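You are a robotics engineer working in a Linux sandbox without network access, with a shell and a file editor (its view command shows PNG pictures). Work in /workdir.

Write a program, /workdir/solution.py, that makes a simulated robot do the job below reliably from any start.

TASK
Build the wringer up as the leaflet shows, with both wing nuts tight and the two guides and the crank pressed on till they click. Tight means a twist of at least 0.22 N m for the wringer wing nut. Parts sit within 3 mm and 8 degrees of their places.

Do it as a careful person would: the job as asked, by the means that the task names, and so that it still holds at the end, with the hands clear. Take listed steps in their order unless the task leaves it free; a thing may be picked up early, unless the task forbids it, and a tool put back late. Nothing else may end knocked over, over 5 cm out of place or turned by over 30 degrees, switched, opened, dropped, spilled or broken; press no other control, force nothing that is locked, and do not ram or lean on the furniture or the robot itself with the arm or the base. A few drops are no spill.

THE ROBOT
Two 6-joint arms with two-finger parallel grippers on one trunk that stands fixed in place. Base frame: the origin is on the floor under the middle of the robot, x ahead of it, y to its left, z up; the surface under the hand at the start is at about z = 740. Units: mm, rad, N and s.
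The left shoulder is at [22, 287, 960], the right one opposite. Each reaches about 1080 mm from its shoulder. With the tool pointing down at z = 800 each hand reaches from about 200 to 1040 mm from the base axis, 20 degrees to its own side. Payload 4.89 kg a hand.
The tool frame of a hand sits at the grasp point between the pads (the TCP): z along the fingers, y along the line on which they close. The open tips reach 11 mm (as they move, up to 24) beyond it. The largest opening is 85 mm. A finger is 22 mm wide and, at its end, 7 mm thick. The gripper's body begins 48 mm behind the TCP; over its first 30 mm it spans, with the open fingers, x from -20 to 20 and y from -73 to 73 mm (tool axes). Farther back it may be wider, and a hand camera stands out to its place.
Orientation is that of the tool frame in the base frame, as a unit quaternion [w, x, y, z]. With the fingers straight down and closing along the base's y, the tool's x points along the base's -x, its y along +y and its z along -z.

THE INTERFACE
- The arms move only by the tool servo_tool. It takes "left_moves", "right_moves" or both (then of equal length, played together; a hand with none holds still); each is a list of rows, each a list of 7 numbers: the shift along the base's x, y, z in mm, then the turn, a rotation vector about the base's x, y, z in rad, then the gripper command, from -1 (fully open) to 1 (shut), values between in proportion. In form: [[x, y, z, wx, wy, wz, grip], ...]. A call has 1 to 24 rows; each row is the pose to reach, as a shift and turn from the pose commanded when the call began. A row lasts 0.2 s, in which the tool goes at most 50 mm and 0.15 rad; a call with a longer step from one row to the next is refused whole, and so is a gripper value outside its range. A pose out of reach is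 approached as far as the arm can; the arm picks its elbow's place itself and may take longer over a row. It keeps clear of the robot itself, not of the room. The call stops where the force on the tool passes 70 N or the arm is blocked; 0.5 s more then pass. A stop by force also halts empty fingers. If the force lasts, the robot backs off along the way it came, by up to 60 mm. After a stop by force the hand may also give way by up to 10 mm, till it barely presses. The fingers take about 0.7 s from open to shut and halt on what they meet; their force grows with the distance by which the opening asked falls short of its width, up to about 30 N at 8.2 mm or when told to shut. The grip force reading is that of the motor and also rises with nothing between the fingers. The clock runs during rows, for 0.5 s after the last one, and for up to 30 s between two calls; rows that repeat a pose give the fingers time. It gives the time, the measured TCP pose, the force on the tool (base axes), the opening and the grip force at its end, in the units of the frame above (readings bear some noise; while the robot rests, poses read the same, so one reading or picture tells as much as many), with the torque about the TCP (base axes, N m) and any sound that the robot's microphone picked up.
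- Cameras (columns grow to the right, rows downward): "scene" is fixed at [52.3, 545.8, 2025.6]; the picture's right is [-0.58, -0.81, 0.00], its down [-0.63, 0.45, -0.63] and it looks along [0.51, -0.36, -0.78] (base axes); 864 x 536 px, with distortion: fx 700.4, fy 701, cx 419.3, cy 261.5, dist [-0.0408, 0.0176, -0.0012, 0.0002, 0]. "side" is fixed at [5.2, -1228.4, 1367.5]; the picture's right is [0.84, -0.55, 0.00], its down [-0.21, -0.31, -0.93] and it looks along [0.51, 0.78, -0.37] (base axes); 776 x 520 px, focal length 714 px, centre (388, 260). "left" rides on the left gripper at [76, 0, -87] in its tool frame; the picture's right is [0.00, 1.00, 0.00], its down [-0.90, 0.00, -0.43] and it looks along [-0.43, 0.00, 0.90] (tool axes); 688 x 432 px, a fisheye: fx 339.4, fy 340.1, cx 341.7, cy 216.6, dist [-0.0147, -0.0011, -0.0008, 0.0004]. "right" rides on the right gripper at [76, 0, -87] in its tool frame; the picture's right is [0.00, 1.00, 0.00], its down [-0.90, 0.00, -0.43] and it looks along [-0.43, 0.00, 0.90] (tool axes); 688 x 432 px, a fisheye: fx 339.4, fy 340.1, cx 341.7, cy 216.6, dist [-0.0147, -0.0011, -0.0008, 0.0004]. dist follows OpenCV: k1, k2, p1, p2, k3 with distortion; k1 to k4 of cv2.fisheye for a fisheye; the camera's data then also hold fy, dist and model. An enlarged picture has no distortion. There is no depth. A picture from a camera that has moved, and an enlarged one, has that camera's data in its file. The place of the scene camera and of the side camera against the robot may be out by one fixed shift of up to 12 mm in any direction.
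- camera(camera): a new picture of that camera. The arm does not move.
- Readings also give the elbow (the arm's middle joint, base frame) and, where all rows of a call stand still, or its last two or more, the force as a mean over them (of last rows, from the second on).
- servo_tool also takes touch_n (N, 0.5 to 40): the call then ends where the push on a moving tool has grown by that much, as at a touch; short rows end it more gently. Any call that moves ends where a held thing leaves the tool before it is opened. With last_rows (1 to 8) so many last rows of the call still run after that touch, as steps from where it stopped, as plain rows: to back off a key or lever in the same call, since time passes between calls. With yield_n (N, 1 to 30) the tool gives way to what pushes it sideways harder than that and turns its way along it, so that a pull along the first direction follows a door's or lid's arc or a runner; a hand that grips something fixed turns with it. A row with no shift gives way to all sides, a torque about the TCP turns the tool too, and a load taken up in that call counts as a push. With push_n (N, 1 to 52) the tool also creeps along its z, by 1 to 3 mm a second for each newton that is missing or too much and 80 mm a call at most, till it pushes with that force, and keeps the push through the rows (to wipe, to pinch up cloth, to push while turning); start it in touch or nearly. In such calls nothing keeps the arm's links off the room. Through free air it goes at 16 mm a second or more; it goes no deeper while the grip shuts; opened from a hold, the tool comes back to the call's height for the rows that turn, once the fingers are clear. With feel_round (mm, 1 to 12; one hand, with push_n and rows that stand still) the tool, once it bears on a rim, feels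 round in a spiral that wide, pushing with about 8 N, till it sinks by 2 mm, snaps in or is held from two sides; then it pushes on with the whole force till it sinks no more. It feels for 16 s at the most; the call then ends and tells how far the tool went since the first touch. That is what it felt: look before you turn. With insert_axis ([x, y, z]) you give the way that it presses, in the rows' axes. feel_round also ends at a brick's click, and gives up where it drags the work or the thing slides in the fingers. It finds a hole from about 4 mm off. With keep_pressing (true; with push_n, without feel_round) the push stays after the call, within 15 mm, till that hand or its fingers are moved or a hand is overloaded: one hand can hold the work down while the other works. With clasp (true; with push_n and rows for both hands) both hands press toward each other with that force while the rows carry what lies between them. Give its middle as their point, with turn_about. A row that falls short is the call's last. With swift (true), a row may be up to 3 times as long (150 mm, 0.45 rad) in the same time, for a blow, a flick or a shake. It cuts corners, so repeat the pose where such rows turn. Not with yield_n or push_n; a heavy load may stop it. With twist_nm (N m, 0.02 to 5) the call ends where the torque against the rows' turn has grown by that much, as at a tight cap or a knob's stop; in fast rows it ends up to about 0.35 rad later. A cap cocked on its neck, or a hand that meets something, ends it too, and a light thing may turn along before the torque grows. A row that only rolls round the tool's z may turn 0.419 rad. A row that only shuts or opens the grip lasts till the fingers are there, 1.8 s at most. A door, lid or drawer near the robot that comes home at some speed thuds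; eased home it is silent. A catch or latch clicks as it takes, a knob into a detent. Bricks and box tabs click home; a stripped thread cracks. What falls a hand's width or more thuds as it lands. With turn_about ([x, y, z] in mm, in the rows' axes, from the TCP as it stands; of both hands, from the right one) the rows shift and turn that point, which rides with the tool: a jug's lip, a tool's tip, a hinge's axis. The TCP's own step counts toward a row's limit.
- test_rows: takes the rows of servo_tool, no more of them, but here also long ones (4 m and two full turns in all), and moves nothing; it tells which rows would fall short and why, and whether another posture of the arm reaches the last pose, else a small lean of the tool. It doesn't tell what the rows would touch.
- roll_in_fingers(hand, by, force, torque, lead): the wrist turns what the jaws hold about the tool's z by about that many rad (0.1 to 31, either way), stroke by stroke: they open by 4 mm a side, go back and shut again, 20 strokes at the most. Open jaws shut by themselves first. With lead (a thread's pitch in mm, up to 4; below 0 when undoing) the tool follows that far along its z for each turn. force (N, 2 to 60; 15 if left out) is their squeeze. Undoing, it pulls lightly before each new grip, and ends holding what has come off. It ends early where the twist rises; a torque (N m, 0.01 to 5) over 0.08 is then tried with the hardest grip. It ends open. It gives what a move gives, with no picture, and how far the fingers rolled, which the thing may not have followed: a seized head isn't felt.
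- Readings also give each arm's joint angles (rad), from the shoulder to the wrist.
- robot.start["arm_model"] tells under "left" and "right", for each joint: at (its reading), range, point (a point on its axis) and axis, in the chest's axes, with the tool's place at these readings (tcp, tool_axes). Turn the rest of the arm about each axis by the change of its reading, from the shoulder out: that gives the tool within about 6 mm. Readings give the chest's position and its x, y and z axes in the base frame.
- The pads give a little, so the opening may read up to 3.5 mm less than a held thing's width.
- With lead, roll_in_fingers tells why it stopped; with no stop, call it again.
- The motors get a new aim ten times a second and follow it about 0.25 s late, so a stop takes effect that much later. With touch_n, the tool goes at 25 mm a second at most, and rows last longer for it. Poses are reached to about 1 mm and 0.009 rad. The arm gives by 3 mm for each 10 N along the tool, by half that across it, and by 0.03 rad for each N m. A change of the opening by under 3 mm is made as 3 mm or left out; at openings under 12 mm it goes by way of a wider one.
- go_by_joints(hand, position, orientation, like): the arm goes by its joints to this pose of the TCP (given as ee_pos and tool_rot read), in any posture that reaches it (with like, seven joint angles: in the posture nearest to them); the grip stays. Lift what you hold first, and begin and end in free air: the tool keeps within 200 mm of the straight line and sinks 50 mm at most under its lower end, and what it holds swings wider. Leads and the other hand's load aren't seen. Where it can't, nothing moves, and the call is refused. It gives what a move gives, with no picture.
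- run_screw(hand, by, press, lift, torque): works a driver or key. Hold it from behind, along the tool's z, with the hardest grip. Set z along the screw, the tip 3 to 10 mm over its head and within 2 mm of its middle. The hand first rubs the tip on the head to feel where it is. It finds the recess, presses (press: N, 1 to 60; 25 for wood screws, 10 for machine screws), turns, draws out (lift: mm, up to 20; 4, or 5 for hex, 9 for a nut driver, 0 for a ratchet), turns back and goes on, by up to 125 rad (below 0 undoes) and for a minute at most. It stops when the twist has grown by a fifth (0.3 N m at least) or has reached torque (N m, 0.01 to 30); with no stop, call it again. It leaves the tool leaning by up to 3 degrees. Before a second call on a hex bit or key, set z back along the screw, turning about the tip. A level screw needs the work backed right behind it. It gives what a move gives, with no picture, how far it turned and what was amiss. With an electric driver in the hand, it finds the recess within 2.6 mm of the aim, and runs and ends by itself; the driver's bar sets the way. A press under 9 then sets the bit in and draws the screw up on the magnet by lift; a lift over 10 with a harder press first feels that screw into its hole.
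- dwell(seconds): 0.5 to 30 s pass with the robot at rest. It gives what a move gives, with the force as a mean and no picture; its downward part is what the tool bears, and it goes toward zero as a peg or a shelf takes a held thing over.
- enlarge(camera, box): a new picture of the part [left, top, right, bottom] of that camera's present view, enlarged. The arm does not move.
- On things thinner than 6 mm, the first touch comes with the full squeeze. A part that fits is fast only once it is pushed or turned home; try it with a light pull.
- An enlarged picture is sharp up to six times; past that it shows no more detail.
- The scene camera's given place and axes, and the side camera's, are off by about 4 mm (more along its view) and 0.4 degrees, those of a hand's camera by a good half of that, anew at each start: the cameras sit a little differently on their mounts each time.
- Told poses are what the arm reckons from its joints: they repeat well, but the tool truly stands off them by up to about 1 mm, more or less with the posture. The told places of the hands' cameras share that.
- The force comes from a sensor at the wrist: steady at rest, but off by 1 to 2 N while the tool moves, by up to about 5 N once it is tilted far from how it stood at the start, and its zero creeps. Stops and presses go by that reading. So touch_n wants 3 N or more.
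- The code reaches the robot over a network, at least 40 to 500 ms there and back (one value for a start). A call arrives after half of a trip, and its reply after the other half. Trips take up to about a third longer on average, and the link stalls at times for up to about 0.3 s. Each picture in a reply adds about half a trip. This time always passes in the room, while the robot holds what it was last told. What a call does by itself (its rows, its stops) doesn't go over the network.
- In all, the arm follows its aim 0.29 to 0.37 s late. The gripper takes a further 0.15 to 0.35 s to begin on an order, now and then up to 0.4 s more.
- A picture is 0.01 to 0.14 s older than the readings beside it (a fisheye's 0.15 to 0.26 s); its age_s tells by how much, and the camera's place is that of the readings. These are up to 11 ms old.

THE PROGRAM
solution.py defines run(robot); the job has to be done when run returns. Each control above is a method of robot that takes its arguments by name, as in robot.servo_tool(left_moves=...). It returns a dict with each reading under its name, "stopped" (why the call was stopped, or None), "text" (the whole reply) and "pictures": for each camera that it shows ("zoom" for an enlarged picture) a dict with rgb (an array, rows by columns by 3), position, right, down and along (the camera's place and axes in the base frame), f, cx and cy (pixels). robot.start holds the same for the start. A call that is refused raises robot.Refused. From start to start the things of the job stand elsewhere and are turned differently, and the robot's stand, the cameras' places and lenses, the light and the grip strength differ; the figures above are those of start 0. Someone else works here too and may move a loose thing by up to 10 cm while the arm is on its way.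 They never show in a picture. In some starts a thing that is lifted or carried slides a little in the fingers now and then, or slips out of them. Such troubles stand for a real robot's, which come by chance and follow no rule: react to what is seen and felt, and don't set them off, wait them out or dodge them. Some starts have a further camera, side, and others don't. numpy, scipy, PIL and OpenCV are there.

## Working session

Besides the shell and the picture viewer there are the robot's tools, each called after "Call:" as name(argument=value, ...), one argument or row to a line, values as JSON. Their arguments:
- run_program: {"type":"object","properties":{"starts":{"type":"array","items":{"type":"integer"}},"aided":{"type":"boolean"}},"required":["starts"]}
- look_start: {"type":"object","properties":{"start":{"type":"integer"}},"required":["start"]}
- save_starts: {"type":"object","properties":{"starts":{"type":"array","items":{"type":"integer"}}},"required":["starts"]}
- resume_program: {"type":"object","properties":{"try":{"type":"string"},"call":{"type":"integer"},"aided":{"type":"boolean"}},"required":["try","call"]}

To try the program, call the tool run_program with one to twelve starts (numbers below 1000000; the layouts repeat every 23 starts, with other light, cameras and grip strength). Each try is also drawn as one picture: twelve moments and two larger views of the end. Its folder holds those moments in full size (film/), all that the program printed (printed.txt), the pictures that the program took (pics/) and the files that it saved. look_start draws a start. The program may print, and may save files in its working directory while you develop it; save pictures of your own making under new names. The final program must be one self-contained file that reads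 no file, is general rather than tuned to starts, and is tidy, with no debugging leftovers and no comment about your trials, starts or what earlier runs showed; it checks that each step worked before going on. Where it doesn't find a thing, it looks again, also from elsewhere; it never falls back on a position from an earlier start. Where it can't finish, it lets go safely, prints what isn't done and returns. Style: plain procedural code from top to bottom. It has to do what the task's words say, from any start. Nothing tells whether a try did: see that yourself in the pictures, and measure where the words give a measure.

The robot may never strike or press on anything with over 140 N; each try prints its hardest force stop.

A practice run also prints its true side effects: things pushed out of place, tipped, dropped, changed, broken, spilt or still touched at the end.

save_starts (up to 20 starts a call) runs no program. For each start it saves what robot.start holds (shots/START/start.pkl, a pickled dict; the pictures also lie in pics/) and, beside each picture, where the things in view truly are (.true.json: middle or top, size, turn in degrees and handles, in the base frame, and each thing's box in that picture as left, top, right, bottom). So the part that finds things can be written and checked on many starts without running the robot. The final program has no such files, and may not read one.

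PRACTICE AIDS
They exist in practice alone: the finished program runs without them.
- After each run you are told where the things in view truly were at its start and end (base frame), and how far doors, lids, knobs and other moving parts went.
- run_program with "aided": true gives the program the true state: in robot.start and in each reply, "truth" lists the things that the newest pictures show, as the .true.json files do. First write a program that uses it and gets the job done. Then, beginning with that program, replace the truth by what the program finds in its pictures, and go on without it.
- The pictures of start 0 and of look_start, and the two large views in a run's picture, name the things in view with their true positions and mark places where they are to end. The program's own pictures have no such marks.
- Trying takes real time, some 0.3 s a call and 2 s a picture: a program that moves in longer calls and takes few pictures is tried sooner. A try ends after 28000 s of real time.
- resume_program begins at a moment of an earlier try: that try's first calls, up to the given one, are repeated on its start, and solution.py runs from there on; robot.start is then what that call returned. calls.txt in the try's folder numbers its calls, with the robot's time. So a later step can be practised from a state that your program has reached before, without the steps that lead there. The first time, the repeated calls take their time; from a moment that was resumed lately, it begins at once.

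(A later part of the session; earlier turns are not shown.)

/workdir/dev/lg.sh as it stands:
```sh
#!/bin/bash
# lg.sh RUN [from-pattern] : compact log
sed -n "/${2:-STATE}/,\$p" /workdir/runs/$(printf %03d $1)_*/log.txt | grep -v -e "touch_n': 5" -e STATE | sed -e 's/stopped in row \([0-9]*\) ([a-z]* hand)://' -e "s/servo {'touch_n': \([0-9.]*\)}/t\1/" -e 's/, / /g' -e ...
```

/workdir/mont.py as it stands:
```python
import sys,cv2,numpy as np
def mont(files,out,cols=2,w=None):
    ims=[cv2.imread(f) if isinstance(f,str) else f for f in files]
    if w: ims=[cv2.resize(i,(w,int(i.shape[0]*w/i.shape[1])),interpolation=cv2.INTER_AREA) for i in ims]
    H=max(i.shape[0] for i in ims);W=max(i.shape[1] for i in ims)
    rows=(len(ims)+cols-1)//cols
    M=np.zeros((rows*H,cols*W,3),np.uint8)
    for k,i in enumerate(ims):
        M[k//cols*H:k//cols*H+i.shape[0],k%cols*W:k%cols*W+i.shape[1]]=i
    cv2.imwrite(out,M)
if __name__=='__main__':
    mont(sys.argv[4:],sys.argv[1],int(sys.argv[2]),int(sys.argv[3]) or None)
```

```bash
cd /workdir; dev/lg.sh 17 'STATE 10' 330 | grep -v -e ' t4 ' -e "twist_nm': 0.12} .*w [0-9.]* $" | head -120; python3 mont.py pics/m1.png 6 260 $(ls runs/017_start52/v*_n.jpg | head -18) 2>/dev/null
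```

```text
[105 173] ===== 10 wing nut
[105 173] PICK wing nut [701. -618. 748.] right 3.2 [[29.0 -8.0 -14.0] [-54.0 32.0 -21.0] [2.0 -3.0 -53.0] [4.0 -0.0 -3.0]]
[110 185] measure wing nut 0.92 [1. 0.99] [0.28 -0.61 0. -0. 0. -0.27] true [1. -0. -0.2]
[112 190] measure wing nut 0.85 [1. 0.95] [0.1 -0.26 0. -0. -0. 0.13] true [1.1 -0.3 -0.2]
[115 193] take 0.78 [-0.71 0.71 0.4 0.08 -0. 0.22] bias [-0.06 0.12 0.08 -0.97 -1.07 -0.02] w 34.0 true [0.8 0. -0.2]
[119 204] load wing nut 0.79 [1. 0.93] [0.27 0.02 0.8 -0.05 0.17 0.14] w 34.0 F [-1.7 0.3 -0.1] true [1. 0.5 -0.]
[121 207] t3 [653.0 -599.9 761.7] F [-2.2 0.6 1.8] M [-0.01 -0.09 -0.25] w 34.0 TOUCH
[122 208] let go wing nut [-199.86 -430.56 0.44] tilt [0.1 0.2]
[124 210] measure wing nut 0.93 [1. 0.65] [-0.04 -0.32 0. -0. -0. -0.37] true [1. -0.3 0.4]
[124 210] PICK wing nut [650. -580. 749.] right 0.1 [[2.0 -3.0 -54.0] [4.0 -0.0 -3.0]]
[127 216] measure wing nut 0.85 [1. 0.96] [0.08 -0.19 0. 0. 0. 0.13] true [1. -0.5 0.4]
[129 222] measure wing nut 0.83 [1. 0.99] [-0.15 -0.5 0. 0. 0. 0.01] true [0.9 -1. 0.4]
[132 225] take 0.83 [-0.82 0.19 0.43 -0. -0. -0.07] bias [0.17 -0.84 -1.13 2.1 0.36 -0.01] w 34.0 true [0.7 -1.1 -0.6]
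[136 235] load wing nut 0.83 [1. 1.] [0. 0. 0. 0. 0. 0.] w 34.0 F [0. 1. 0.5] true [0.5 0.2 0.2]
[137 235] frame 0.54 [-0.26 0.02 -0.05] [0. -0. 0.]
[139 242] over [1.7 -0.1 42.] roll 150.6 dz -0.5 F [0. 0.7 -0.4] M [-0.09 0.02 0.] w 34.0
[140 244] touch [1.4 -1. 34.4] roll 150.7 dz 0.0 F [1.5 1.1 0.7] M [-0.13 0.1 0.02] w 34.0
[141 245] press [1.5 -1. 34.4] roll 150.7 dz 2.0 F [-1.8 -0.2 4.2] M [-0.11 0.1 0.01] w 34.0
[142 247] turned [0.8 -1.9 34.4] roll 106.6 dz 2.1 F [-3.7 -1.5 4.3] M [-0.19 0.09 0.07] w 34.0
[143 248] pull [0.8 -1.9 34.5] roll 106.6 dz -1.8 F [-4.1 -1.5 -3.4] M [-0.17 -0.01 0.06] w 34.0
[145 250] press [0.8 -1.9 34.4] roll 106.6 dz 2.1 F [-3.1 -1.2 4.] M [-0.18 0.08 0.06] w 34.0
[146 252] turned [-0.3 -2.2 34.6] roll 61.2 dz 2.5 F [0.8 1. 4.4] M [-0.21 0.07 0.04] w 34.0
[147 253] pull [-0.3 -2.2 34.6] roll 61.2 dz -1.5 F [0.5 1.1 -3.8] M [-0.21 0.02 0.02] w 34.0
[149 254] [([827.0 -31.0 971.0] -12.0 0)]
[150 256] let go wing nut [-23.56 118.66 221.55] tilt [0.2 -0.]
[151 256] [([827.0 -31.0 971.0] -12.0 0)]
[152 318] roll_ {'hand': 'right' 'by': 31 'lead': 1 'torque': 0.3} [826.2 -33.0 989.4] F [0.2 1.4 0.1] M [-0.21 0.02 0.01] w 50.8 fingers rolled: 16.232 | strokes: 6
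[152 318] rolled [-1.5 -2.1 33.9] roll -149.2 dz -0.2 F [0.2 1.4 0.1] M [-0.21 0.02 0.01] w 50.8
[153 318] [([827.0 -31.0 968.0] 139.0 0)]
[154 388] roll_ {'hand': 'right' 'by': 31 'lead': 1 'torque': 0.3} [826.4 -32.8 987.0] F [0.6 0.3 -0.6] M [-0.03 0.07 -0.01] w 50.8 fingers rolled: 15.708 | strokes: 6
[154 388] rolled [-1.3 -1.9 31.5] roll -149.6 dz -2.6 F [0.6 0.3 -0.6] M [-0.03 0.07 -0.01] w 50.8
[155 388] [([827.0 -31.0 966.0] -41.0 0)]
[156 430] roll_ {'hand': 'right' 'by': 31 'lead': 1 'torque': 0.3} [826.9 -32.6 986.3] F [0.4 1.0 0.1] M [-0.15 0.06 0.0] w 50.8 fingers rolled: 4.625 | strokes: 4 | stopped: the twist at the wrist rose to the torque asked for
[156 430] rolled [-0.8 -1.7 30.8] roll -34.4 dz -3.3 F [0.4 1. 0.1] M [-0.15 0.06 0.] w 50.8
[157 430] [([827.0 -31.0 965.0] 74.0 0)]
[159 432] [([827.0 -31.0 965.0] 74.0 0)]
[159 432] ===== 11 wing nut
[159 432] PICK wing nut [864. -563. 748.] right 3.4 [[-24.0 19.0 145.0] [-54.0 32.0 -21.0] [0.0 -0.0 -52.0] [0.0 -0.0 -1.0]]
[163 442] measure wing nut 0.92 [1. 0.98] [0.46 0.33 0. -0. 0. 0.56] true [0.6 0.2 -0.2]
[165 448] measure wing nut 0.9 [1. 0.91] [-0.61 0.09 0. 0. 0. -0.2] true [-0. 0.2 -0.2]
[168 451] take 0.78 [-0.83 -0.62 0.12 -0.05 -0. -0.42] bias [0.68 -1.19 0.56 0.55 0.24 0.04] w 34.0 true [-0. 1.2 -0.2]
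[173 467] load wing nut 0.76 [1. 0.92] [-0.86 1.25 1.79 0.05 -0.69 -0.02] w 34.0 F [-1.3 0.3 0.1] true [0.3 0.8 -2.4]
[175 470] t3 [653.5 -600.0 761.8] F [-2.0 0.4 0.5] M [0.05 -0.11 -0.24] w 34.0 TOUCH
[176 471] let go wing nut [-199.56 -430.6 -0.67] tilt [0.1 0.3]
[178 473] measure wing nut 0.94 [1. 0.62] [0. -0.61 0. -0. -0. 0.9] true [1. 0.4 0.4]
[178 473] PICK wing nut [650. -581. 749.] right 0.1 [[0.0 -0.0 -51.0] [0.0 -0.0 -1.0]]
[181 478] measure wing nut 0.85 [1. 0.92] [0.34 -0.05 0. 0. 0. 0.04] true [1.3 0.3 0.4]
[183 483] measure wing nut 0.83 [1. 0.99] [-0.1 -0.36 0. 0. 0. 0.03] true [1.2 -0. 0.4]
[186 486] take 0.8 [0.35 0.44 0.18 0.07 -0. -0.11] bias [0.07 -0.28 -0.42 1.33 0.32 -0.03] w 34.0 true [1.1 -0.2 -0.6]
[190 496] load wing nut 0.81 [1. 0.99] [-1.28 0.25 0.44 -0. 0.32 0.11] w 34.0 F [0.3 0.5 -0.3] true [1.6 0.4 -0.6]
[191 496] frame 0.45 [0.02 -0.06 -0.05] [-0. 0. 0.01]
[193 502] over [1.6 -0.1 41.7] roll 150.0 dz -0.3 F [1.5 -0.3 -0.3] M [0.05 0.2 -0.01] w 34.0
[194 504] touch [1.1 -0.2 36.9] roll 150.0 dz -0.0 F [-0.1 0.3 0.4] M [-0.02 0.14 -0.01] w 34.0
[195 505] press [1.5 -0. 37.2] roll 150.0 dz 2.3 F [-2.2 -0.3 3.9] M [-0.04 0.18 0.] w 34.0
[196 507] turned [0.3 -0.4 33.9] roll 105.3 dz -0.9 F [-3.3 0.7 -1.5] M [0.01 0.23 0.02] w 34.0
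[197 508] pull [1.7 -1.1 39.1] roll 105.3 dz 0.3 F [0.6 0.3 -0.9] M [-0.06 0.09 -0.02] w 34.0
[199 510] press [1.2 -1. 37.1] roll 105.3 dz 2.3 F [-0.5 0.5 3.4] M [-0.01 0.19 -0.03] w 34.0
[200 512] turned [0.5 -1. 34.] roll 60.4 dz -0.7 F [-0.7 3. -2.1] M [-0.01 0.04 0.02] w 34.0
[201 513] pull [0.5 -1. 34.] roll 60.4 dz -4.7 F [-0.4 3.6 -9.4] M [-0.08 -0.05 0.02] w 34.0
[203 514] [([827.0 -31.0 965.0] 74.0 0) ([873.0 -269.0 971.0] -28.0 0)]
[204 516] let go wing nut [22.71 -118.66 221.53] tilt [0.3 -0.2]
[205 516] [([827.0 -31.0 965.0] 74.0 0) ([873.0 -269.0 971.0] -28.0 0)]
[212 534] fork 7.2 [0.5 -0.6 41.9] roll -29.9 dz 0.1 F [0.8 -2.8 -0.1] M [-0.07 0.05 0.03] w 7.6
[214 535] [([827.0 -31.0 965.0] 74.0 0) ([873.0 -269.0 970.0] 156.0 0)]
[220 553] fork 6.2 [0.4 -0.4 40.8] roll -29.9 dz -0.1 F [1. -2.5 -0.2] M [-0.11 0.09 0.02] w 7.6
[227 570] fork 5.8 [0.5 -0.5 40.3] roll -30.1 dz -0.2 F [0.7 -2.5 0.6] M [-0.09 0.03 0.] w 7.6
[234 590] fork 5.5 [0.6 -0.6 39.7] roll -30.0 dz -0.4 F [1.3 -2.2 0.5] M [-0.16 0.12 0.03] w 7.6
[241 608] fork 4.8 [0.2 -0.7 38.1] roll -30.0 dz -1.1 F [1.4 0.2 3.3] M [-0.04 0.19 0.05] w 8.0
[248 625] fork 12.0 [0.5 -0. 47.1] roll -29.8 dz 0.3 F [0.5 0.8 0.5] M [-0.11 0.09 -0.01] w 7.2
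[250 626] [([827.0 -31.0 965.0] 74.0 0) ([873.0 -269.0 968.0] 155.0 0)]
[256 643] fork 9.4 [0.5 -0.6 43.9] roll -30.1 dz 0.0 F [0.5 -2.2 0.5] M [-0.15 0.01 0.03] w 7.6
[263 660] fork 11.9 [0.8 0.1 47.] roll -30.0 dz 0.2 F [0.4 0.8 0.3] M [-0.12 0.07 -0.01] w 7.2
[270 677] fork 9.0 [0.8 -0.4 44.6] roll -30.1 dz 0.7 F [1.4 -2.1 1.3] M [-0.14 0.1 0.01] w 7.6
[277 694] fork 11.4 [0.3 -0.1 46.7] roll -30.1 dz 0.4 F [0.8 0.3 0.4] M [-0.04 0.12 0.02] w 7.2
[284 710] fork 11.1 [0.9 -0.1 46.5] roll -30.1 dz 0.5 F [0.2 0.6 0.5] M [-0.11 0.03 -0.01] w 7.2
[286 712] [([827.0 -31.0 965.0] 74.0 0) ([873.0 -269.0 967.0] 164.0 0)]
[292 728] fork 11.1 [0.9 -0.2 46.3] roll -30.1 dz 0.3 F [0.3 0.7 0.5] M [-0.11 0.07 -0.02] w 7.2
[299 745] fork 11.4 [0.2 0.2 46.] roll -29.9 dz -0.2 F [0.2 0.4 1.] M [-0.06 0.06 0.] w 7.2
[306 762] fork 11.4 [0.7 -0. 46.6] roll -29.9 dz 0.3 F [-0.1 0.6 0.9] M [-0.06 0. -0.02] w 7.2
[313 779] fork 11.6 [0.6 -0. 46.5] roll -30.1 dz 0.1 F [0.5 0.3 0.9] M [-0.04 0.08 -0.03] w 7.2
[320 795] fork 10.9 [0.7 0.3 45.2] roll -30.3 dz -0.2 F [2.6 -2.2 3.8] M [-0.09 0.09 0.05] w 7.6
[322 796] [([827.0 -31.0 965.0] 74.0 0) ([873.0 -269.0 967.0] -9.0 0)]
[328 812] fork 11.6 [0.5 -0.2 46.9] roll -29.8 dz 0.3 F [1. 0.5 0.5] M [-0.07 0.16 -0.02] w 7.2
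[335 830] fork 11.4 [1. -0. 46.3] roll -30.2 dz 0.1 F [0.3 0.4 0.7] M [-0.04 0.05 -0.03] w 7.2
[342 847] fork 11.4 [0.5 0.5 46.] roll -30.1 dz -0.1 F [0.7 0.3 0.2] M [-0.03 0.13 -0.03] w 7.2
[349 864] fork 11.4 [0.4 -0.1 46.8] roll -30.2 dz 0.5 F [0.5 0.2 0.7] M [-0.02 0.09 0.] w 7.2
[356 880] fork 11.4 [0.2 0.8 46.1] roll -30.2 dz -0.1 F [0.7 1.1 0.3] M [-0.17 0.11 0.] w 7.2
[358 882] [([827.0 -31.0 965.0] 74.0 0) ([873.0 -269.0 967.0] -9.0 0)]
[364 898] fork 11.3 [0.4 0.3 46.4] roll -30.1 dz 0.2 F [0.8 0.3 0.6] M [-0.03 0.16 -0.01] w 7.2
[371 915] fork 11.5 [0.4 -0.4 46.1] roll -30.1 dz -0.2 F [0.6 0.8 0.2] M [-0.14 0.11 0.] w 7.2
[378 932] fork 11.0 [0.2 -0.9 44.9] roll -30.1 dz -0.6 F [2.1 -1.5 4.5] M [-0.16 0.14 0.01] w 7.6
[385 948] fork 11.4 [0.4 -0. 46.2] roll -30.1 dz 0.1 F [0.6 0.8 0.9] M [-0.14 0.1 -0.02] w 7.2
[392 966] fork 11.2 [0.6 -0.3 46.4] roll -30.1 dz 0.3 F [0.7 0.2 0.8] M [-0.04 0.11 -0.01] w 7.2
[394 966] [([827.0 -31.0 965.0] 74.0 0) ([873.0 -269.0 967.0] 177.0 0)]
[395 966] [([827.0 -31.0 965.0] 74.0 0) ([873.0 -269.0 967.0] 177.0 0)]
[396 968] tight [0.6 -0.6 57.5] roll -34.1 dz -0.5 F [0.8 0.7 0.6] M [-0.09 0.1 -0.03] w 7.2
[397 969] tight [0.6 -0.6 57.5] roll -38.1 dz -0.5 F [0.4 0.7 0.7] M [-0.1 0.07 -0.02] w 7.2
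[398 970] tight [0.6 -0.6 57.6] roll -42.0 dz -0.4 F [0.9 1.1 0.3] M [-0.17 0.14 -0.03] w 7.2
[399 971] tight [0.6 -0.6 57.6] roll -46.1 dz -0.4 F [0.5 0.3 0.3] M [-0.05 0.1 -0.03] w 7.2
[400 972] tight [0.6 -0.6 57.6] roll -50.1 dz -0.4 F [0.3 1.4 0.2] M [-0.2 0.08 -0.01] w 7.2
[401 973] tight [0.6 -0.6 57.6] roll -54.0 dz -0.4 F [0.5 0.3 0.7] M [-0.01 0.08 -0.01] w 7.2
[402 974] tight [0.6 -0.6 57.6] roll -57.9 dz -0.4 F [1. 0.3 0.1] M [-0.03 0.16 -0.01] w 7.2
[403 975] tight [0.6 -0.7 57.6] roll -62.0 dz -0.4 F [0.5 0.8 1.] M [-0.12 0.08 -0.02] w 7.2
[404 976] tight [0.6 -0.7 57.6] roll -66.1 dz -0.4 F [1. 1.1 0.2] M [-0.14 0.15 0.] w 7.2
[405 976] tight [0.7 -0.7 57.6] roll -70.0 dz -0.4 F [0.6 0.3 0.8] M [-0.03 0.11 -0.01] w 7.2
[406 978] tight [0.7 -0.7 57.5] roll -73.9 dz -0.5 F [0.7 0. 0.5] M [0.02 0.1 0.] w 7.2
[407 978] tight [0.6 -0.3 57.7] roll -78.1 dz -0.3 F [0.4 0.2 0.8] M [-0.05 0.06 -0.02] w 7.2
[408 979] tight [0.6 -0.2 57.7] roll -82.0 dz -0.3 F [0.6 0.5 -0.1] M [-0.05 0.09 -0.03] w 7.2
[409 980] tight [0.6 -0.2 57.7] roll -86.0 dz -0.3 F [-0.1 0.7 0.6] M [-0.08 0. -0.02] w 7.2
[410 981] tight [0.6 -0.2 57.7] roll -90.1 dz -0.3 F [0.7 0.4 0.2] M [-0.03 0.12 -0.02] w 7.2
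[411 982] tight [0.6 -0.2 57.7] roll -94.1 dz -0.3 F [0.2 0.1 0.4] M [-0.02 0.06 -0.02] w 7.2
[412 983] tight [0.6 -0.3 57.8] roll -98.1 dz -0.2 F [0.4 0.6 0.5] M [-0.07 0.07 0.] w 7.2
[413 984] tight [0.6 -0.3 57.7] roll -102.0 dz -0.3 F [0.5 0.9 -0.3] M [-0.14 0.07 0.] w 7.2
[414 985] tight [0.6 -0.3 57.7] roll -106.2 dz -0.3 F [0.6 0.8 0.3] M [-0.11 0.09 0.] w 7.2
[415 986] tight [0.6 -0.3 57.7] roll -110.2 dz -0.3 F [0.1 0.7 0.8] M [-0.07 0.03 -0.02] w 7.2
[416 987] tight [0.7 -0.3 57.6] roll -114.1 dz -0.4 F [0.5 0.8 0.3] M [-0.12 0.07 -0.03] w 7.2
[417 988] tight [0.7 -0.4 57.6] roll -118.1 dz -0.4 F [0.3 0.7 0.3] M [-0.11 0.07 -0.02] w 7.2
[418 989] tight [0.7 -0.4 57.6] roll -122.0 dz -0.4 F [0.6 0.5 -0.2] M [-0.08 0.1 -0.01] w 7.2
[419 990] tight [0.7 -0.4 57.6] roll -126.2 dz -0.4 F [0.3 0.4 0.6] M [-0.05 0.04 -0.02] w 7.2
[420 991] tight [0.7 -0.4 57.5] roll -129.9 dz -0.5 F [0.9 0.8 0.8] M [-0.09 0.14 -0.03] w 7.2
```

```bash
cd /workdir; ls; ls dev dev/src; wc dev/src/*
```

```text
dev
mont.py
pics
runs
shots
solution.py
start0
dev:
c1.py
c2.py
c3.py
c4.py
c5.py
cal.pkl
cal2.pkl
col.pkl
d2.py
dims.py
e1.py
e2.py
e3.py
e4.py
e5.py
e6.py
e7.py
ed.py
f1.py
f2.py
f3.py
f4.py
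fitdims.py
geo.py
harness.py
k1.py
lay.py
lg.sh
lib0.py
mk.py
mk.sh
p1.py
p2.py
src
t1.py
t2.py
t3.py
t4.py
t5.py
tl.py
tri.py

dev/src:
01_head.py
02_shapes.py
03_reach.py
04_vision.py
05_moves.py
06_survey.py
07_plan.py
08_handle.py
09_fit.py
10_run.py
   71   297  1955 dev/src/01_head.py
  171  1181  8607 dev/src/02_shapes.py
  114   861  5813 dev/src/03_reach.py
  303  1973 14889 dev/src/04_vision.py
   90   503  3808 dev/src/05_moves.py
  153   929  7434 dev/src/06_survey.py
  191  1565 10690 dev/src/07_plan.py
  109   628  5093 dev/src/08_handle.py
   51   280  2102 dev/src/09_fit.py
   38   127  1540 dev/src/10_run.py
 1291  8344 61931 total
```

```bash
cd /workdir/dev; cat src/01_head.py src/02_shapes.py src/03_reach.py
```

```text
"""Builds the hand wringer in the order of its leaflet.

The hand cameras find every part by matching its shape to the pictures. A part is picked up,
put down and taken anew until it lies well in a hand that reaches its place, and is then
fitted by sight and by touch. Lengths are in mm; a pose is a 4 x 4 matrix.
"""
from functools import lru_cache
from itertools import product
from types import SimpleNamespace as Record

import cv2
import numpy as np
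from numpy.linalg import inv, norm
from scipy.spatial import ConvexHull
from scipy.spatial.transform import Rotation


# ---------------------------------------------------------------- poses

def pose(axes, origin=(0, 0, 0)):
    T = np.eye(4)
    T[:3, :3], T[:3, 3] = axes, origin
    return T


def shift(x=0, y=0, z=0):
    return pose(np.eye(3), (x, y, z))


def turn(axis, degrees):
    i, j = {"x": (1, 2), "y": (2, 0), "z": (0, 1)}[axis]
    T = np.eye(4)
    T[i, i] = T[j, j] = np.cos(np.radians(degrees))
    T[j, i] = np.sin(np.radians(degrees))
    T[i, j] = -T[j, i]
    return T


def motion(v):
    """The pose for a shift v[:3] and a rotation vector v[3:]."""
    return pose(cv2.Rodrigues(np.array(v[3:6], float))[0], v[:3])


def nudged(T, v):
    """T shifted, and turned about its own origin, along the outer axes."""
    return pose(motion(v)[:3, :3] @ T[:3, :3], T[:3, 3] + v[:3])


def between(A, B):
    """The nudge that takes A to B."""
    return np.r_[B[:3, 3] - A[:3, 3], Rotation.from_matrix(B[:3, :3] @ A[:3, :3].T).as_rotvec()]


def remoteness(A, B):
    """How far two poses are apart, for points some 100 mm from their origins."""
    return norm(between(A, B) * (1, 1, 1, 100, 100, 100))


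def apply(T, points):
    return np.asarray(points, float) @ T[:3, :3].T + T[:3, 3]


def across(v, axis):
    """The part of a vector that lies across the axis."""
    return v - axis * (v @ axis)


def unit(v):
    return v / (norm(v, axis=-1, keepdims=True) + 1e-12)


# ---------------------------------------------------------------- shapes

TABLE, GREEN, WOOD, BROWN, BLACK, BRASS, STEEL, RED, CREAM, TIMBER, SHINY = range(11)
SIDES = (1, -1)

# The frame's axes: origin on the table between the uprights, x away from the feed board,
# y along the rollers and away from the crank.
BASE_TOP, SLOT_FLOOR, POST_TOP, STUD_TOP = 12, 81, 203.5, 225.5
UPRIGHT_Y, STUD_X = 119, 23
PIN_X, PIN_Y, PIN_FOOT, PIN_TOP = -56, 85, 98.7, 123
AXLE_Z, AXLE_END = 95, 160


def box(x0, x1, y0, y1, z0, z1, bevel=0):
    lo, hi = np.minimum([x0, y0, z0], [x1, y1, z1]), np.maximum([x0, y0, z0], [x1, y1, z1])
    signs = np.array(list(product(SIDES, repeat=3)))
    return np.vstack([(lo + hi) / 2 + signs * ((hi - lo) / 2 - bevel * (1 - e)) for e in np.eye(3)])


def lathe(profile, x=0, y=0):
    """A round body along z, from pairs of radius and height."""
    a = np.arange(28) * 2 * np.pi / 28
    return np.vstack([np.c_[x + r * np.cos(a), y + r * np.sin(a), z + 0 * a] for r, z in profile])


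def shape(*bodies):
    """A shape of convex bodies (colour, corners), with points strewn along their edges."""
    corners = np.vstack([points for _, points in bodies])
    lo, hi = corners.min(0), corners.max(0)
    spacing = np.clip(norm(hi - lo) / 70, 1, 3)
    planes, hulls, rows = [], [], []
    for k, (colour, points) in enumerate(bodies):
        hull = ConvexHull(points)
        planes.append(np.unique(hull.equations.round(5), axis=0))
        hulls.append(points[hull.vertices])
        for i, neighbours in enumerate(hull.neighbors):
            for j in neighbours[neighbours > i]:
                n1, n2 = hull.equations[[i, j], :3]
                if n1 @ n2 < 0.99999 and colour != SHINY:
                    a, b = points[np.intersect1d(hull.simplices[i], hull.simplices[j])]
                    count = max(1, int(norm(b - a) / spacing))
                    rows += [np.r_[a + (b - a) * (m + 0.5) / count, unit(b - a), n1, n2, colour, k]
                             for m in range(count)]
    rows = np.array(rows)
    for k, p in enumerate(planes):
        rows = rows[(rows[:, 13] == k) | ((rows[:, :3] @ p[:, :3].T + p[:, 3]).max(1) > 0.05)]
    grid = lo + (hi - lo) * np.array(list(product(np.linspace(0.05, 0.95, 10), repeat=3)))
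    within = np.array([(grid @ p[:, :3].T + p[:, 3]).max(1) < -0.5 for p in planes])
    sparse = rows[np.unique(rows[:, :3] // (3 * spacing), axis=0, return_index=True)[1], :3]
    return Record(planes=planes, hulls=hulls, colours=[colour for colour, _ in bodies],
                  bounds=[(hull.min(0), hull.max(0)) for hull in hulls], balls=np.c_[sparse, np.zeros(len(sparse))],
                  corners=np.vstack(hulls), middle=(lo + hi) / 2, radius=norm(hi - lo) / 2,
                  points=rows[:, :3], along=rows[:, 3:6], face1=rows[:, 6:9], face2=rows[:, 9:12],
                  colour=rows[:, 12].astype(int), inner=[grid[mask] for mask in within])


def frame_shape():
    bodies = [(GREEN, box(-74.8, 59.4, -144.5, 144.5, 0, BASE_TOP, 2.55))]
    for s in SIDES:
        y0, y1 = s * UPRIGHT_Y - 10.9, s * UPRIGHT_Y + 10.9
        foot = np.vstack([box(-47.7, 47.7, y0, y1, 11, 11), box(-31, 31, y0, y1, SLOT_FLOOR, SLOT_FLOOR)])
        bodies += [(GREEN, box(k * 15.15, k * 30.85, y0, y1, SLOT_FLOOR - 1, POST_TOP, 0.5)) for k in SIDES]
        bodies += [
            (GREEN, foot),
            (GREEN, lathe([(8, BASE_TOP), (8, PIN_FOOT)], PIN_X, s * PIN_Y)),
            (STEEL, lathe([(4, PIN_FOOT), (4, PIN_TOP - 1), (3, PIN_TOP)], PIN_X, s * PIN_Y)),
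            (STEEL, lathe([(3, POST_TOP), (3, STUD_TOP - 1), (2, STUD_TOP)], -s * STUD_X, s * UPRIGHT_Y))]
    return shape(*bodies)


def flanges(colour, height):
    return [(colour, box(k * 11.8, k * 15.68, s * 14.2, s * 21.33, 0, height)) for k in SIDES for s in SIDES]


def roller_shape(colour, end):
    return shape((colour, lathe([(19, -102), (20, -101), (20, 101), (19, 102)])),
                 (STEEL, lathe([(5, -133), (6, -132), (6, -102)])),
                 (STEEL, lathe([(6, 102), (6, end - 1), (5, end)])))


def wing(side):
    outline = [(7, 2.5), (11.6, 3.6), (16.8, 10.4), (16.8, 15.4), (13.8, 18.8), (10.6, 17.8), (6.5, 9.7)]
    return BRASS, np.array([[side * x, y, z] for x, z in outline for y in (-1.6, 1.6)])


def trough_corners():
    outline = [(89.8, 22.2), (89.1, 24.7), (87.3, 26.5), (84.8, 27.2)]
    return np.array([[k * x, s * y, z] for x, y in outline for k in SIDES for s in SIDES for z in (0, 23.8)])


SHAPES = {
    "frame": frame_shape(),
    "trough": shape((STEEL, trough_corners())),
    "axle block": shape((BROWN, box(-15.68, 15.68, -14.2, 14.2, 0, 7)), *flanges(BROWN, 57),
                        *[(BROWN, box(-15.68, 15.68, s * 7, s * 14.2, 7, 57)) for s in SIDES]),
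    "cream roller": roller_shape(CREAM, AXLE_END),
    "red roller": roller_shape(RED, 133),
    "pressure block": shape((WOOD, box(-15.68, 15.68, -14.2, 14.2, 0, 29.4)), *flanges(WOOD, 29.4),
                            (SHINY, lathe([(5, 29.4), (5, 39), (3.5, 41.1)]))),
    "spring": shape((BLACK, lathe([(8.45, 0.6), (9.45, 1.8), (9.45, 30.5), (8.45, 31.7)]))),
    "yoke": shape((GREEN, box(-107.2, 107.2, -14.4, 14.4, 0, 12, 0.5)),
                  *[(GREEN, box(s * 107.2, s * 130.9, -33.9, 33.9, 0, 12, 0.5)) for s in SIDES]),
    "wing nut": shape((BRASS, lathe([(7.8, 0), (7.3, 9.5)])), wing(1), wing(-1)),
    "feed board": shape((WOOD, box(-103, 103, -21, 21, 0, 12, 0.5))),
    "guide": shape((BLACK, lathe([(10.8, 0), (10.8, 13.1), (8.25, 20)])),
                   (BLACK, lathe([(8.25, 20), (8.05, 25)])),
                   (BLACK, lathe([(8.05, 25), (9.45, 30), (9.75, 31.8), (8.5, 32.8)]))),
    "crank": shape((GREEN, lathe([(11.85, 0), (11.85, 24), (10.4, 26)])),
                   (GREEN, box(0, 72.2, -6.85, 6.85, 17.45, 24.8)),
                   (BROWN, lathe([(5.5, 24.8), (8.8, 32), (12.2, 68.2), (8.4, 78.9), (6.4, 79.9)], 64.9))),
    "leaflet": shape((STEEL, apply(turn("y", 30), box(0, 3, -211, 211, 0, 301)))),
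    "rack": shape((TIMBER, box(-61, 61, -139, 139, 0, 4)),
                  *[(TIMBER, box(x - 6.6, x + 6.6, s * 107, s * 122, 4, 36)) for x in (-50.4, -23.6, 23.6, 50.4) for s in SIDES]),
    "pad": shape((BLACK, np.array([[s * x, y, z] for s in SIDES for y in (0.05, 6.7) for x, z in
                                   [(11, -38), (11, -5.3), (10.65, -3.5), (9.6, -1.95), (8.1, -0.9), (6.25, -0.55)]]))),
    "finger": shape((BLACK, np.vstack([box(-7.5, 7.5, 7, 11.5, -30, -4), box(-9, 9, 7, 15, -50, -38)])),
                    (BLACK, np.vstack([box(-20, 20, 1, 32, -55, -40), box(-20, 20, -12, 40, -75, -75)]))),
    "palm": shape((BLACK, box(-22, 22, -40, 40, -90, -62))),
}


def thing(kind, T):
    return Record(kind=kind, pose=T, fitted=False)


def middle(item):
    return apply(item.pose, SHAPES[item.kind].middle)


def tip(opening):
    """How far the finger tips reach beyond the TCP."""
    return np.sqrt(57.5 ** 2 - (opening / 2 - 5.7) ** 2) - 33


def finger_poses(opening):
    return [turn("z", a) @ shift(0, opening / 2, tip(opening)) for a in (0, 180)]


def rests(kind, *ways):
    """The ways in which a thing lies on the table: (pose, yaws that look different, how unlikely)."""
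    form, found = SHAPES[kind], []
    for T, span, doubt in ways:
        x, y, _ = apply(T, form.middle)
        T = shift(-x, -y, T[2, 3] - apply(T, form.corners)[:, 2].min()) @ T
        found.append((T, np.arange(-span / 2, span / 2, 4 if form.radius > 80 else 10), doubt))
    return found


UPRIGHT, ON_SIDE = np.eye(4), turn("x", 90)
RESTS = {kind: rests(kind, *ways) for kind, ways in {
    "frame": [(UPRIGHT, 96, 0)],
    "leaflet": [(UPRIGHT, 96, 0)],
    "rack": [(UPRIGHT, 180, 0)],
    "trough": [(UPRIGHT, 180, 0)],
    "axle block": [(UPRIGHT, 180, 0), (ON_SIDE, 360, 0.05), (turn("y", 90), 360, 0.05), (turn("x", 180), 180, 0.08)],
    "cream roller": [(ON_SIDE, 360, 0.01), (shift(z=6) @ ON_SIDE, 360, 0)],
    "red roller": [(ON_SIDE, 180, 0.01), (shift(z=6) @ ON_SIDE, 180, 0)],
    "pressure block": [(UPRIGHT, 180, 0), (ON_SIDE, 360, 0.05), (turn("y", 90), 360, 0.05)],
    "spring": [(UPRIGHT, 1, 0), (ON_SIDE, 180, 0.05)],
    "yoke": [(UPRIGHT, 180, 0)],
    "wing nut": [(UPRIGHT, 180, 0), (ON_SIDE, 360, 0), (turn("x", 121), 360, 0.05)],
    "feed board": [(UPRIGHT, 180, 0)],
    "guide": [(UPRIGHT, 1, 0), (turn("x", 93.5), 360, 0), (turn("x", 180), 1, 0.05)],
    "crank": [(turn("y", 1.7) @ turn("x", s * 85.7), 360, 0) for s in SIDES],
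}.items()}
ON_TABLE = (8, 8, 0.02, 0.0003, 0.0003, 0.2)
IN_FINGERS = (5, 1, 5, 0.01, 0.15, 0.01)

world = Record()


# ---------------------------------------------------------------- reach and room

DOWN = turn("y", 180)
UPPER_ARM, FOREARM, WRIST_ASIDE, WRIST_AHEAD, TOOL_LENGTH = 425, 392, 134, 100, 242
STRETCH, LINK_RADIUS = 813, 63
OVER_ALL = 262


def posture(arm, T):
    """Heading, the wrist's distance and height, and the tool's pitch, sway and roll, for one pose or many."""
    x, y, z, p = np.moveaxis(T[..., :3, :], (-1, -2), (0, 1))
    wx, wy, wz = ((p - TOOL_LENGTH * z).T - arm.base).T
    heading = np.arctan2(wy, wx) + arm.side * np.arcsin(WRIST_ASIDE / np.hypot(wx, wy).clip(WRIST_ASIDE))
    c, s = np.cos(heading), np.sin(heading)
    pitch = np.arctan2(c * z[0] + s * z[1], -z[2])
    sway = np.arcsin((c * z[1] - s * z[0]).clip(-1, 1))
    roll = np.arctan2(s * x[0] - c * x[1], c * y[1] - s * y[0])
    out, up = c * wx + s * wy - WRIST_AHEAD * np.cos(pitch), wz - WRIST_AHEAD * np.sin(pitch)
    return np.stack([np.degrees(heading), out, up, *np.degrees([pitch, sway, roll])], axis=-1)


def tool_at(arm, q):
    heading, out, up, pitch, sway, roll = q
    return (shift(*arm.base) @ turn("z", heading) @ shift(out, -arm.side * WRIST_ASIDE, up) @ turn("y", -pitch)
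            @ shift(WRIST_AHEAD) @ turn("x", sway) @ shift(z=-TOOL_LENGTH) @ turn("z", roll) @ DOWN)


def strain(arm, T):
    """How awkward tool poses are for the arm; infinite where it can't take them."""
    _, out, up, pitch, sway, roll = np.moveaxis(posture(arm, T), -1, 0)
    spare = STRETCH - np.hypot(out, up)
    possible = (spare > -0.01) & (out > 220) & (abs(pitch - 8) < 62) & (abs(sway) < 56) & (abs(roll) < 168)
    cost = (1 - spare / 15).clip(0) + ((abs(roll) - 150) / 20).clip(0) + (sway / 90) ** 2 + (roll / 400) ** 2
    return np.where(possible, cost, np.inf)


def rod(a, b, radius):
    """A row of balls (x, y, z, radius) from a to b."""
    count = int(norm(np.subtract(b, a)) / max(0.8 * radius, 4)) + 2
    return np.c_[np.linspace(a, b, count), np.full(count, radius)]


@lru_cache(maxsize=None)
def hand_balls(opening):
    w, end = opening / 2, tip(opening)
    swing = np.radians(33) - np.arcsin((w - 5.7) / 57.5)
    inner, outer = (w + 7.5, end - 44.5), (w + 25.5, end - 51)
    knuckle = (30.6 + 31.7 * np.cos(swing), -83.6 + 31.7 * np.sin(swing))
    links = [((10.5,), (w + 0.5, end - 0.5), (w + 7, end - 0.5), 0.5),
             ((2.4, 7.3), (w + 3.75, end - 3.75), (w + 3.75, end - 36), 3.75),
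             ((3,), (w + 5.5, end - 12), (w + 9, end - 36), 5),
             ((7.5,), inner, outer, 6.5), ((4.5, 13.5), inner, (13.2, -77.5), 6.5),
             ((7,), outer, knuckle, 7), ((6,), knuckle, (30.6, -83.6), 8),
             ((3, 8.5), (1, -50.5), (40, -50.5), 2.5), ((5,), (2, -58), (36, -58), 6),
             ((9,), (4, -73), (26, -77), 10), ((16,), (6, -94), (22, -94), 16)]
    quarter = np.vstack([rod((x, *a), (x, *b), radius) for xs, a, b, radius in links for x in xs])
    return np.vstack([quarter * (i, j, 1, 1) for i in SIDES for j in SIDES] + [
        rod((0, 0, -118), (0, 0, -TOOL_LENGTH - 22), 42), rod((78, 0, -102), (78, 0, -112), 20),
        rod((40, 0, -120), (70, 0, -120), 15), rod((-42, 0, -99), (-42, 0, -116), 20)])


def placed_balls(T, balls):
    return np.c_[apply(T, balls[:, :3]), balls[:, 3]]


def arm_balls(arm, T, opening, load=None):
    """Balls that fill the forearm, the wrist, the hand and its load."""
    heading, out, up, pitch, _, _ = posture(arm, T)
    span = np.hypot(out, up)
    rise = np.arctan2(up, out) + np.arccos(min(1, (span ** 2 + UPPER_ARM ** 2 - FOREARM ** 2) / (2 * span * UPPER_ARM)))
    bend = np.array([out, -arm.side * WRIST_ASIDE, up])
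    ahead = turn("y", -pitch)[:3, 0]
    links = np.vstack([rod((UPPER_ARM * np.cos(rise), 0, UPPER_ARM * np.sin(rise)), (out, -7 * arm.side, up), LINK_RADIUS),
                       rod((out, 10 * arm.side, up), bend, LINK_RADIUS),
                       rod(bend - 15 * ahead, bend + WRIST_AHEAD * ahead, LINK_RADIUS)])
    balls = [placed_balls(shift(*arm.base) @ turn("z", heading), links), placed_balls(T, hand_balls(round(opening)))]
    return np.vstack(balls + ([placed_balls(T @ load.grip, SHAPES[load.kind].balls)] if load else []))


def gaps(balls, things, enough=30):
    """The room between each ball and the nearest of the things."""
    room = np.full(len(balls), float(enough))
    for item in things:
        form = SHAPES[item.kind]
        near = np.flatnonzero(norm(balls[:, :3] - middle(item), axis=1) - balls[:, 3] < form.radius + enough)
        if len(near):
            points = (balls[near, :3] - item.pose[:3, 3]) @ item.pose[:3, :3]
            for planes, (lo, hi) in zip(form.planes, form.bounds):
                apart = np.maximum(norm(points - points.clip(lo, hi), axis=1), (points @ planes[:, :3].T + planes[:, 3]).max(1))
                room[near] = np.minimum(room[near], apart - balls[near, 3])
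    return room


def raised(arm, T, level, load=None):
    """T lifted till hand and load are that high over the table, and drawn in as far as reach and wall ask."""
    balls = arm_balls(arm, T, 20, load)
    q = posture(arm, T)
    q[2] += max(0, world.table_z + level - (balls[:, 2] - balls[:, 3]).min())
    q[1] -= max(0, (balls[:, 0] + balls[:, 3]).max() - world.table[1, 0])
    q[1] = min(q[1], np.sqrt(STRETCH ** 2 - q[2] ** 2))
    return tool_at(arm, q)


def way_up(arm, T, level, load=None):
    """Poses from T up to that level."""
    q, top = posture(arm, T), posture(arm, raised(arm, T, level, load))
    way = [np.r_[q[0], min(q[1], np.sqrt(STRETCH ** 2 - up ** 2)), up, q[3:]] for up in np.arange(q[2] + 20, top[2] - 5, 20)]
    return [T] + [tool_at(arm, step) for step in way + [top]]


def room_along(arm, way, opening, things, load=None):
    return gaps(np.vstack([arm_balls(arm, T, opening, load) for T in way]), things).min()
```

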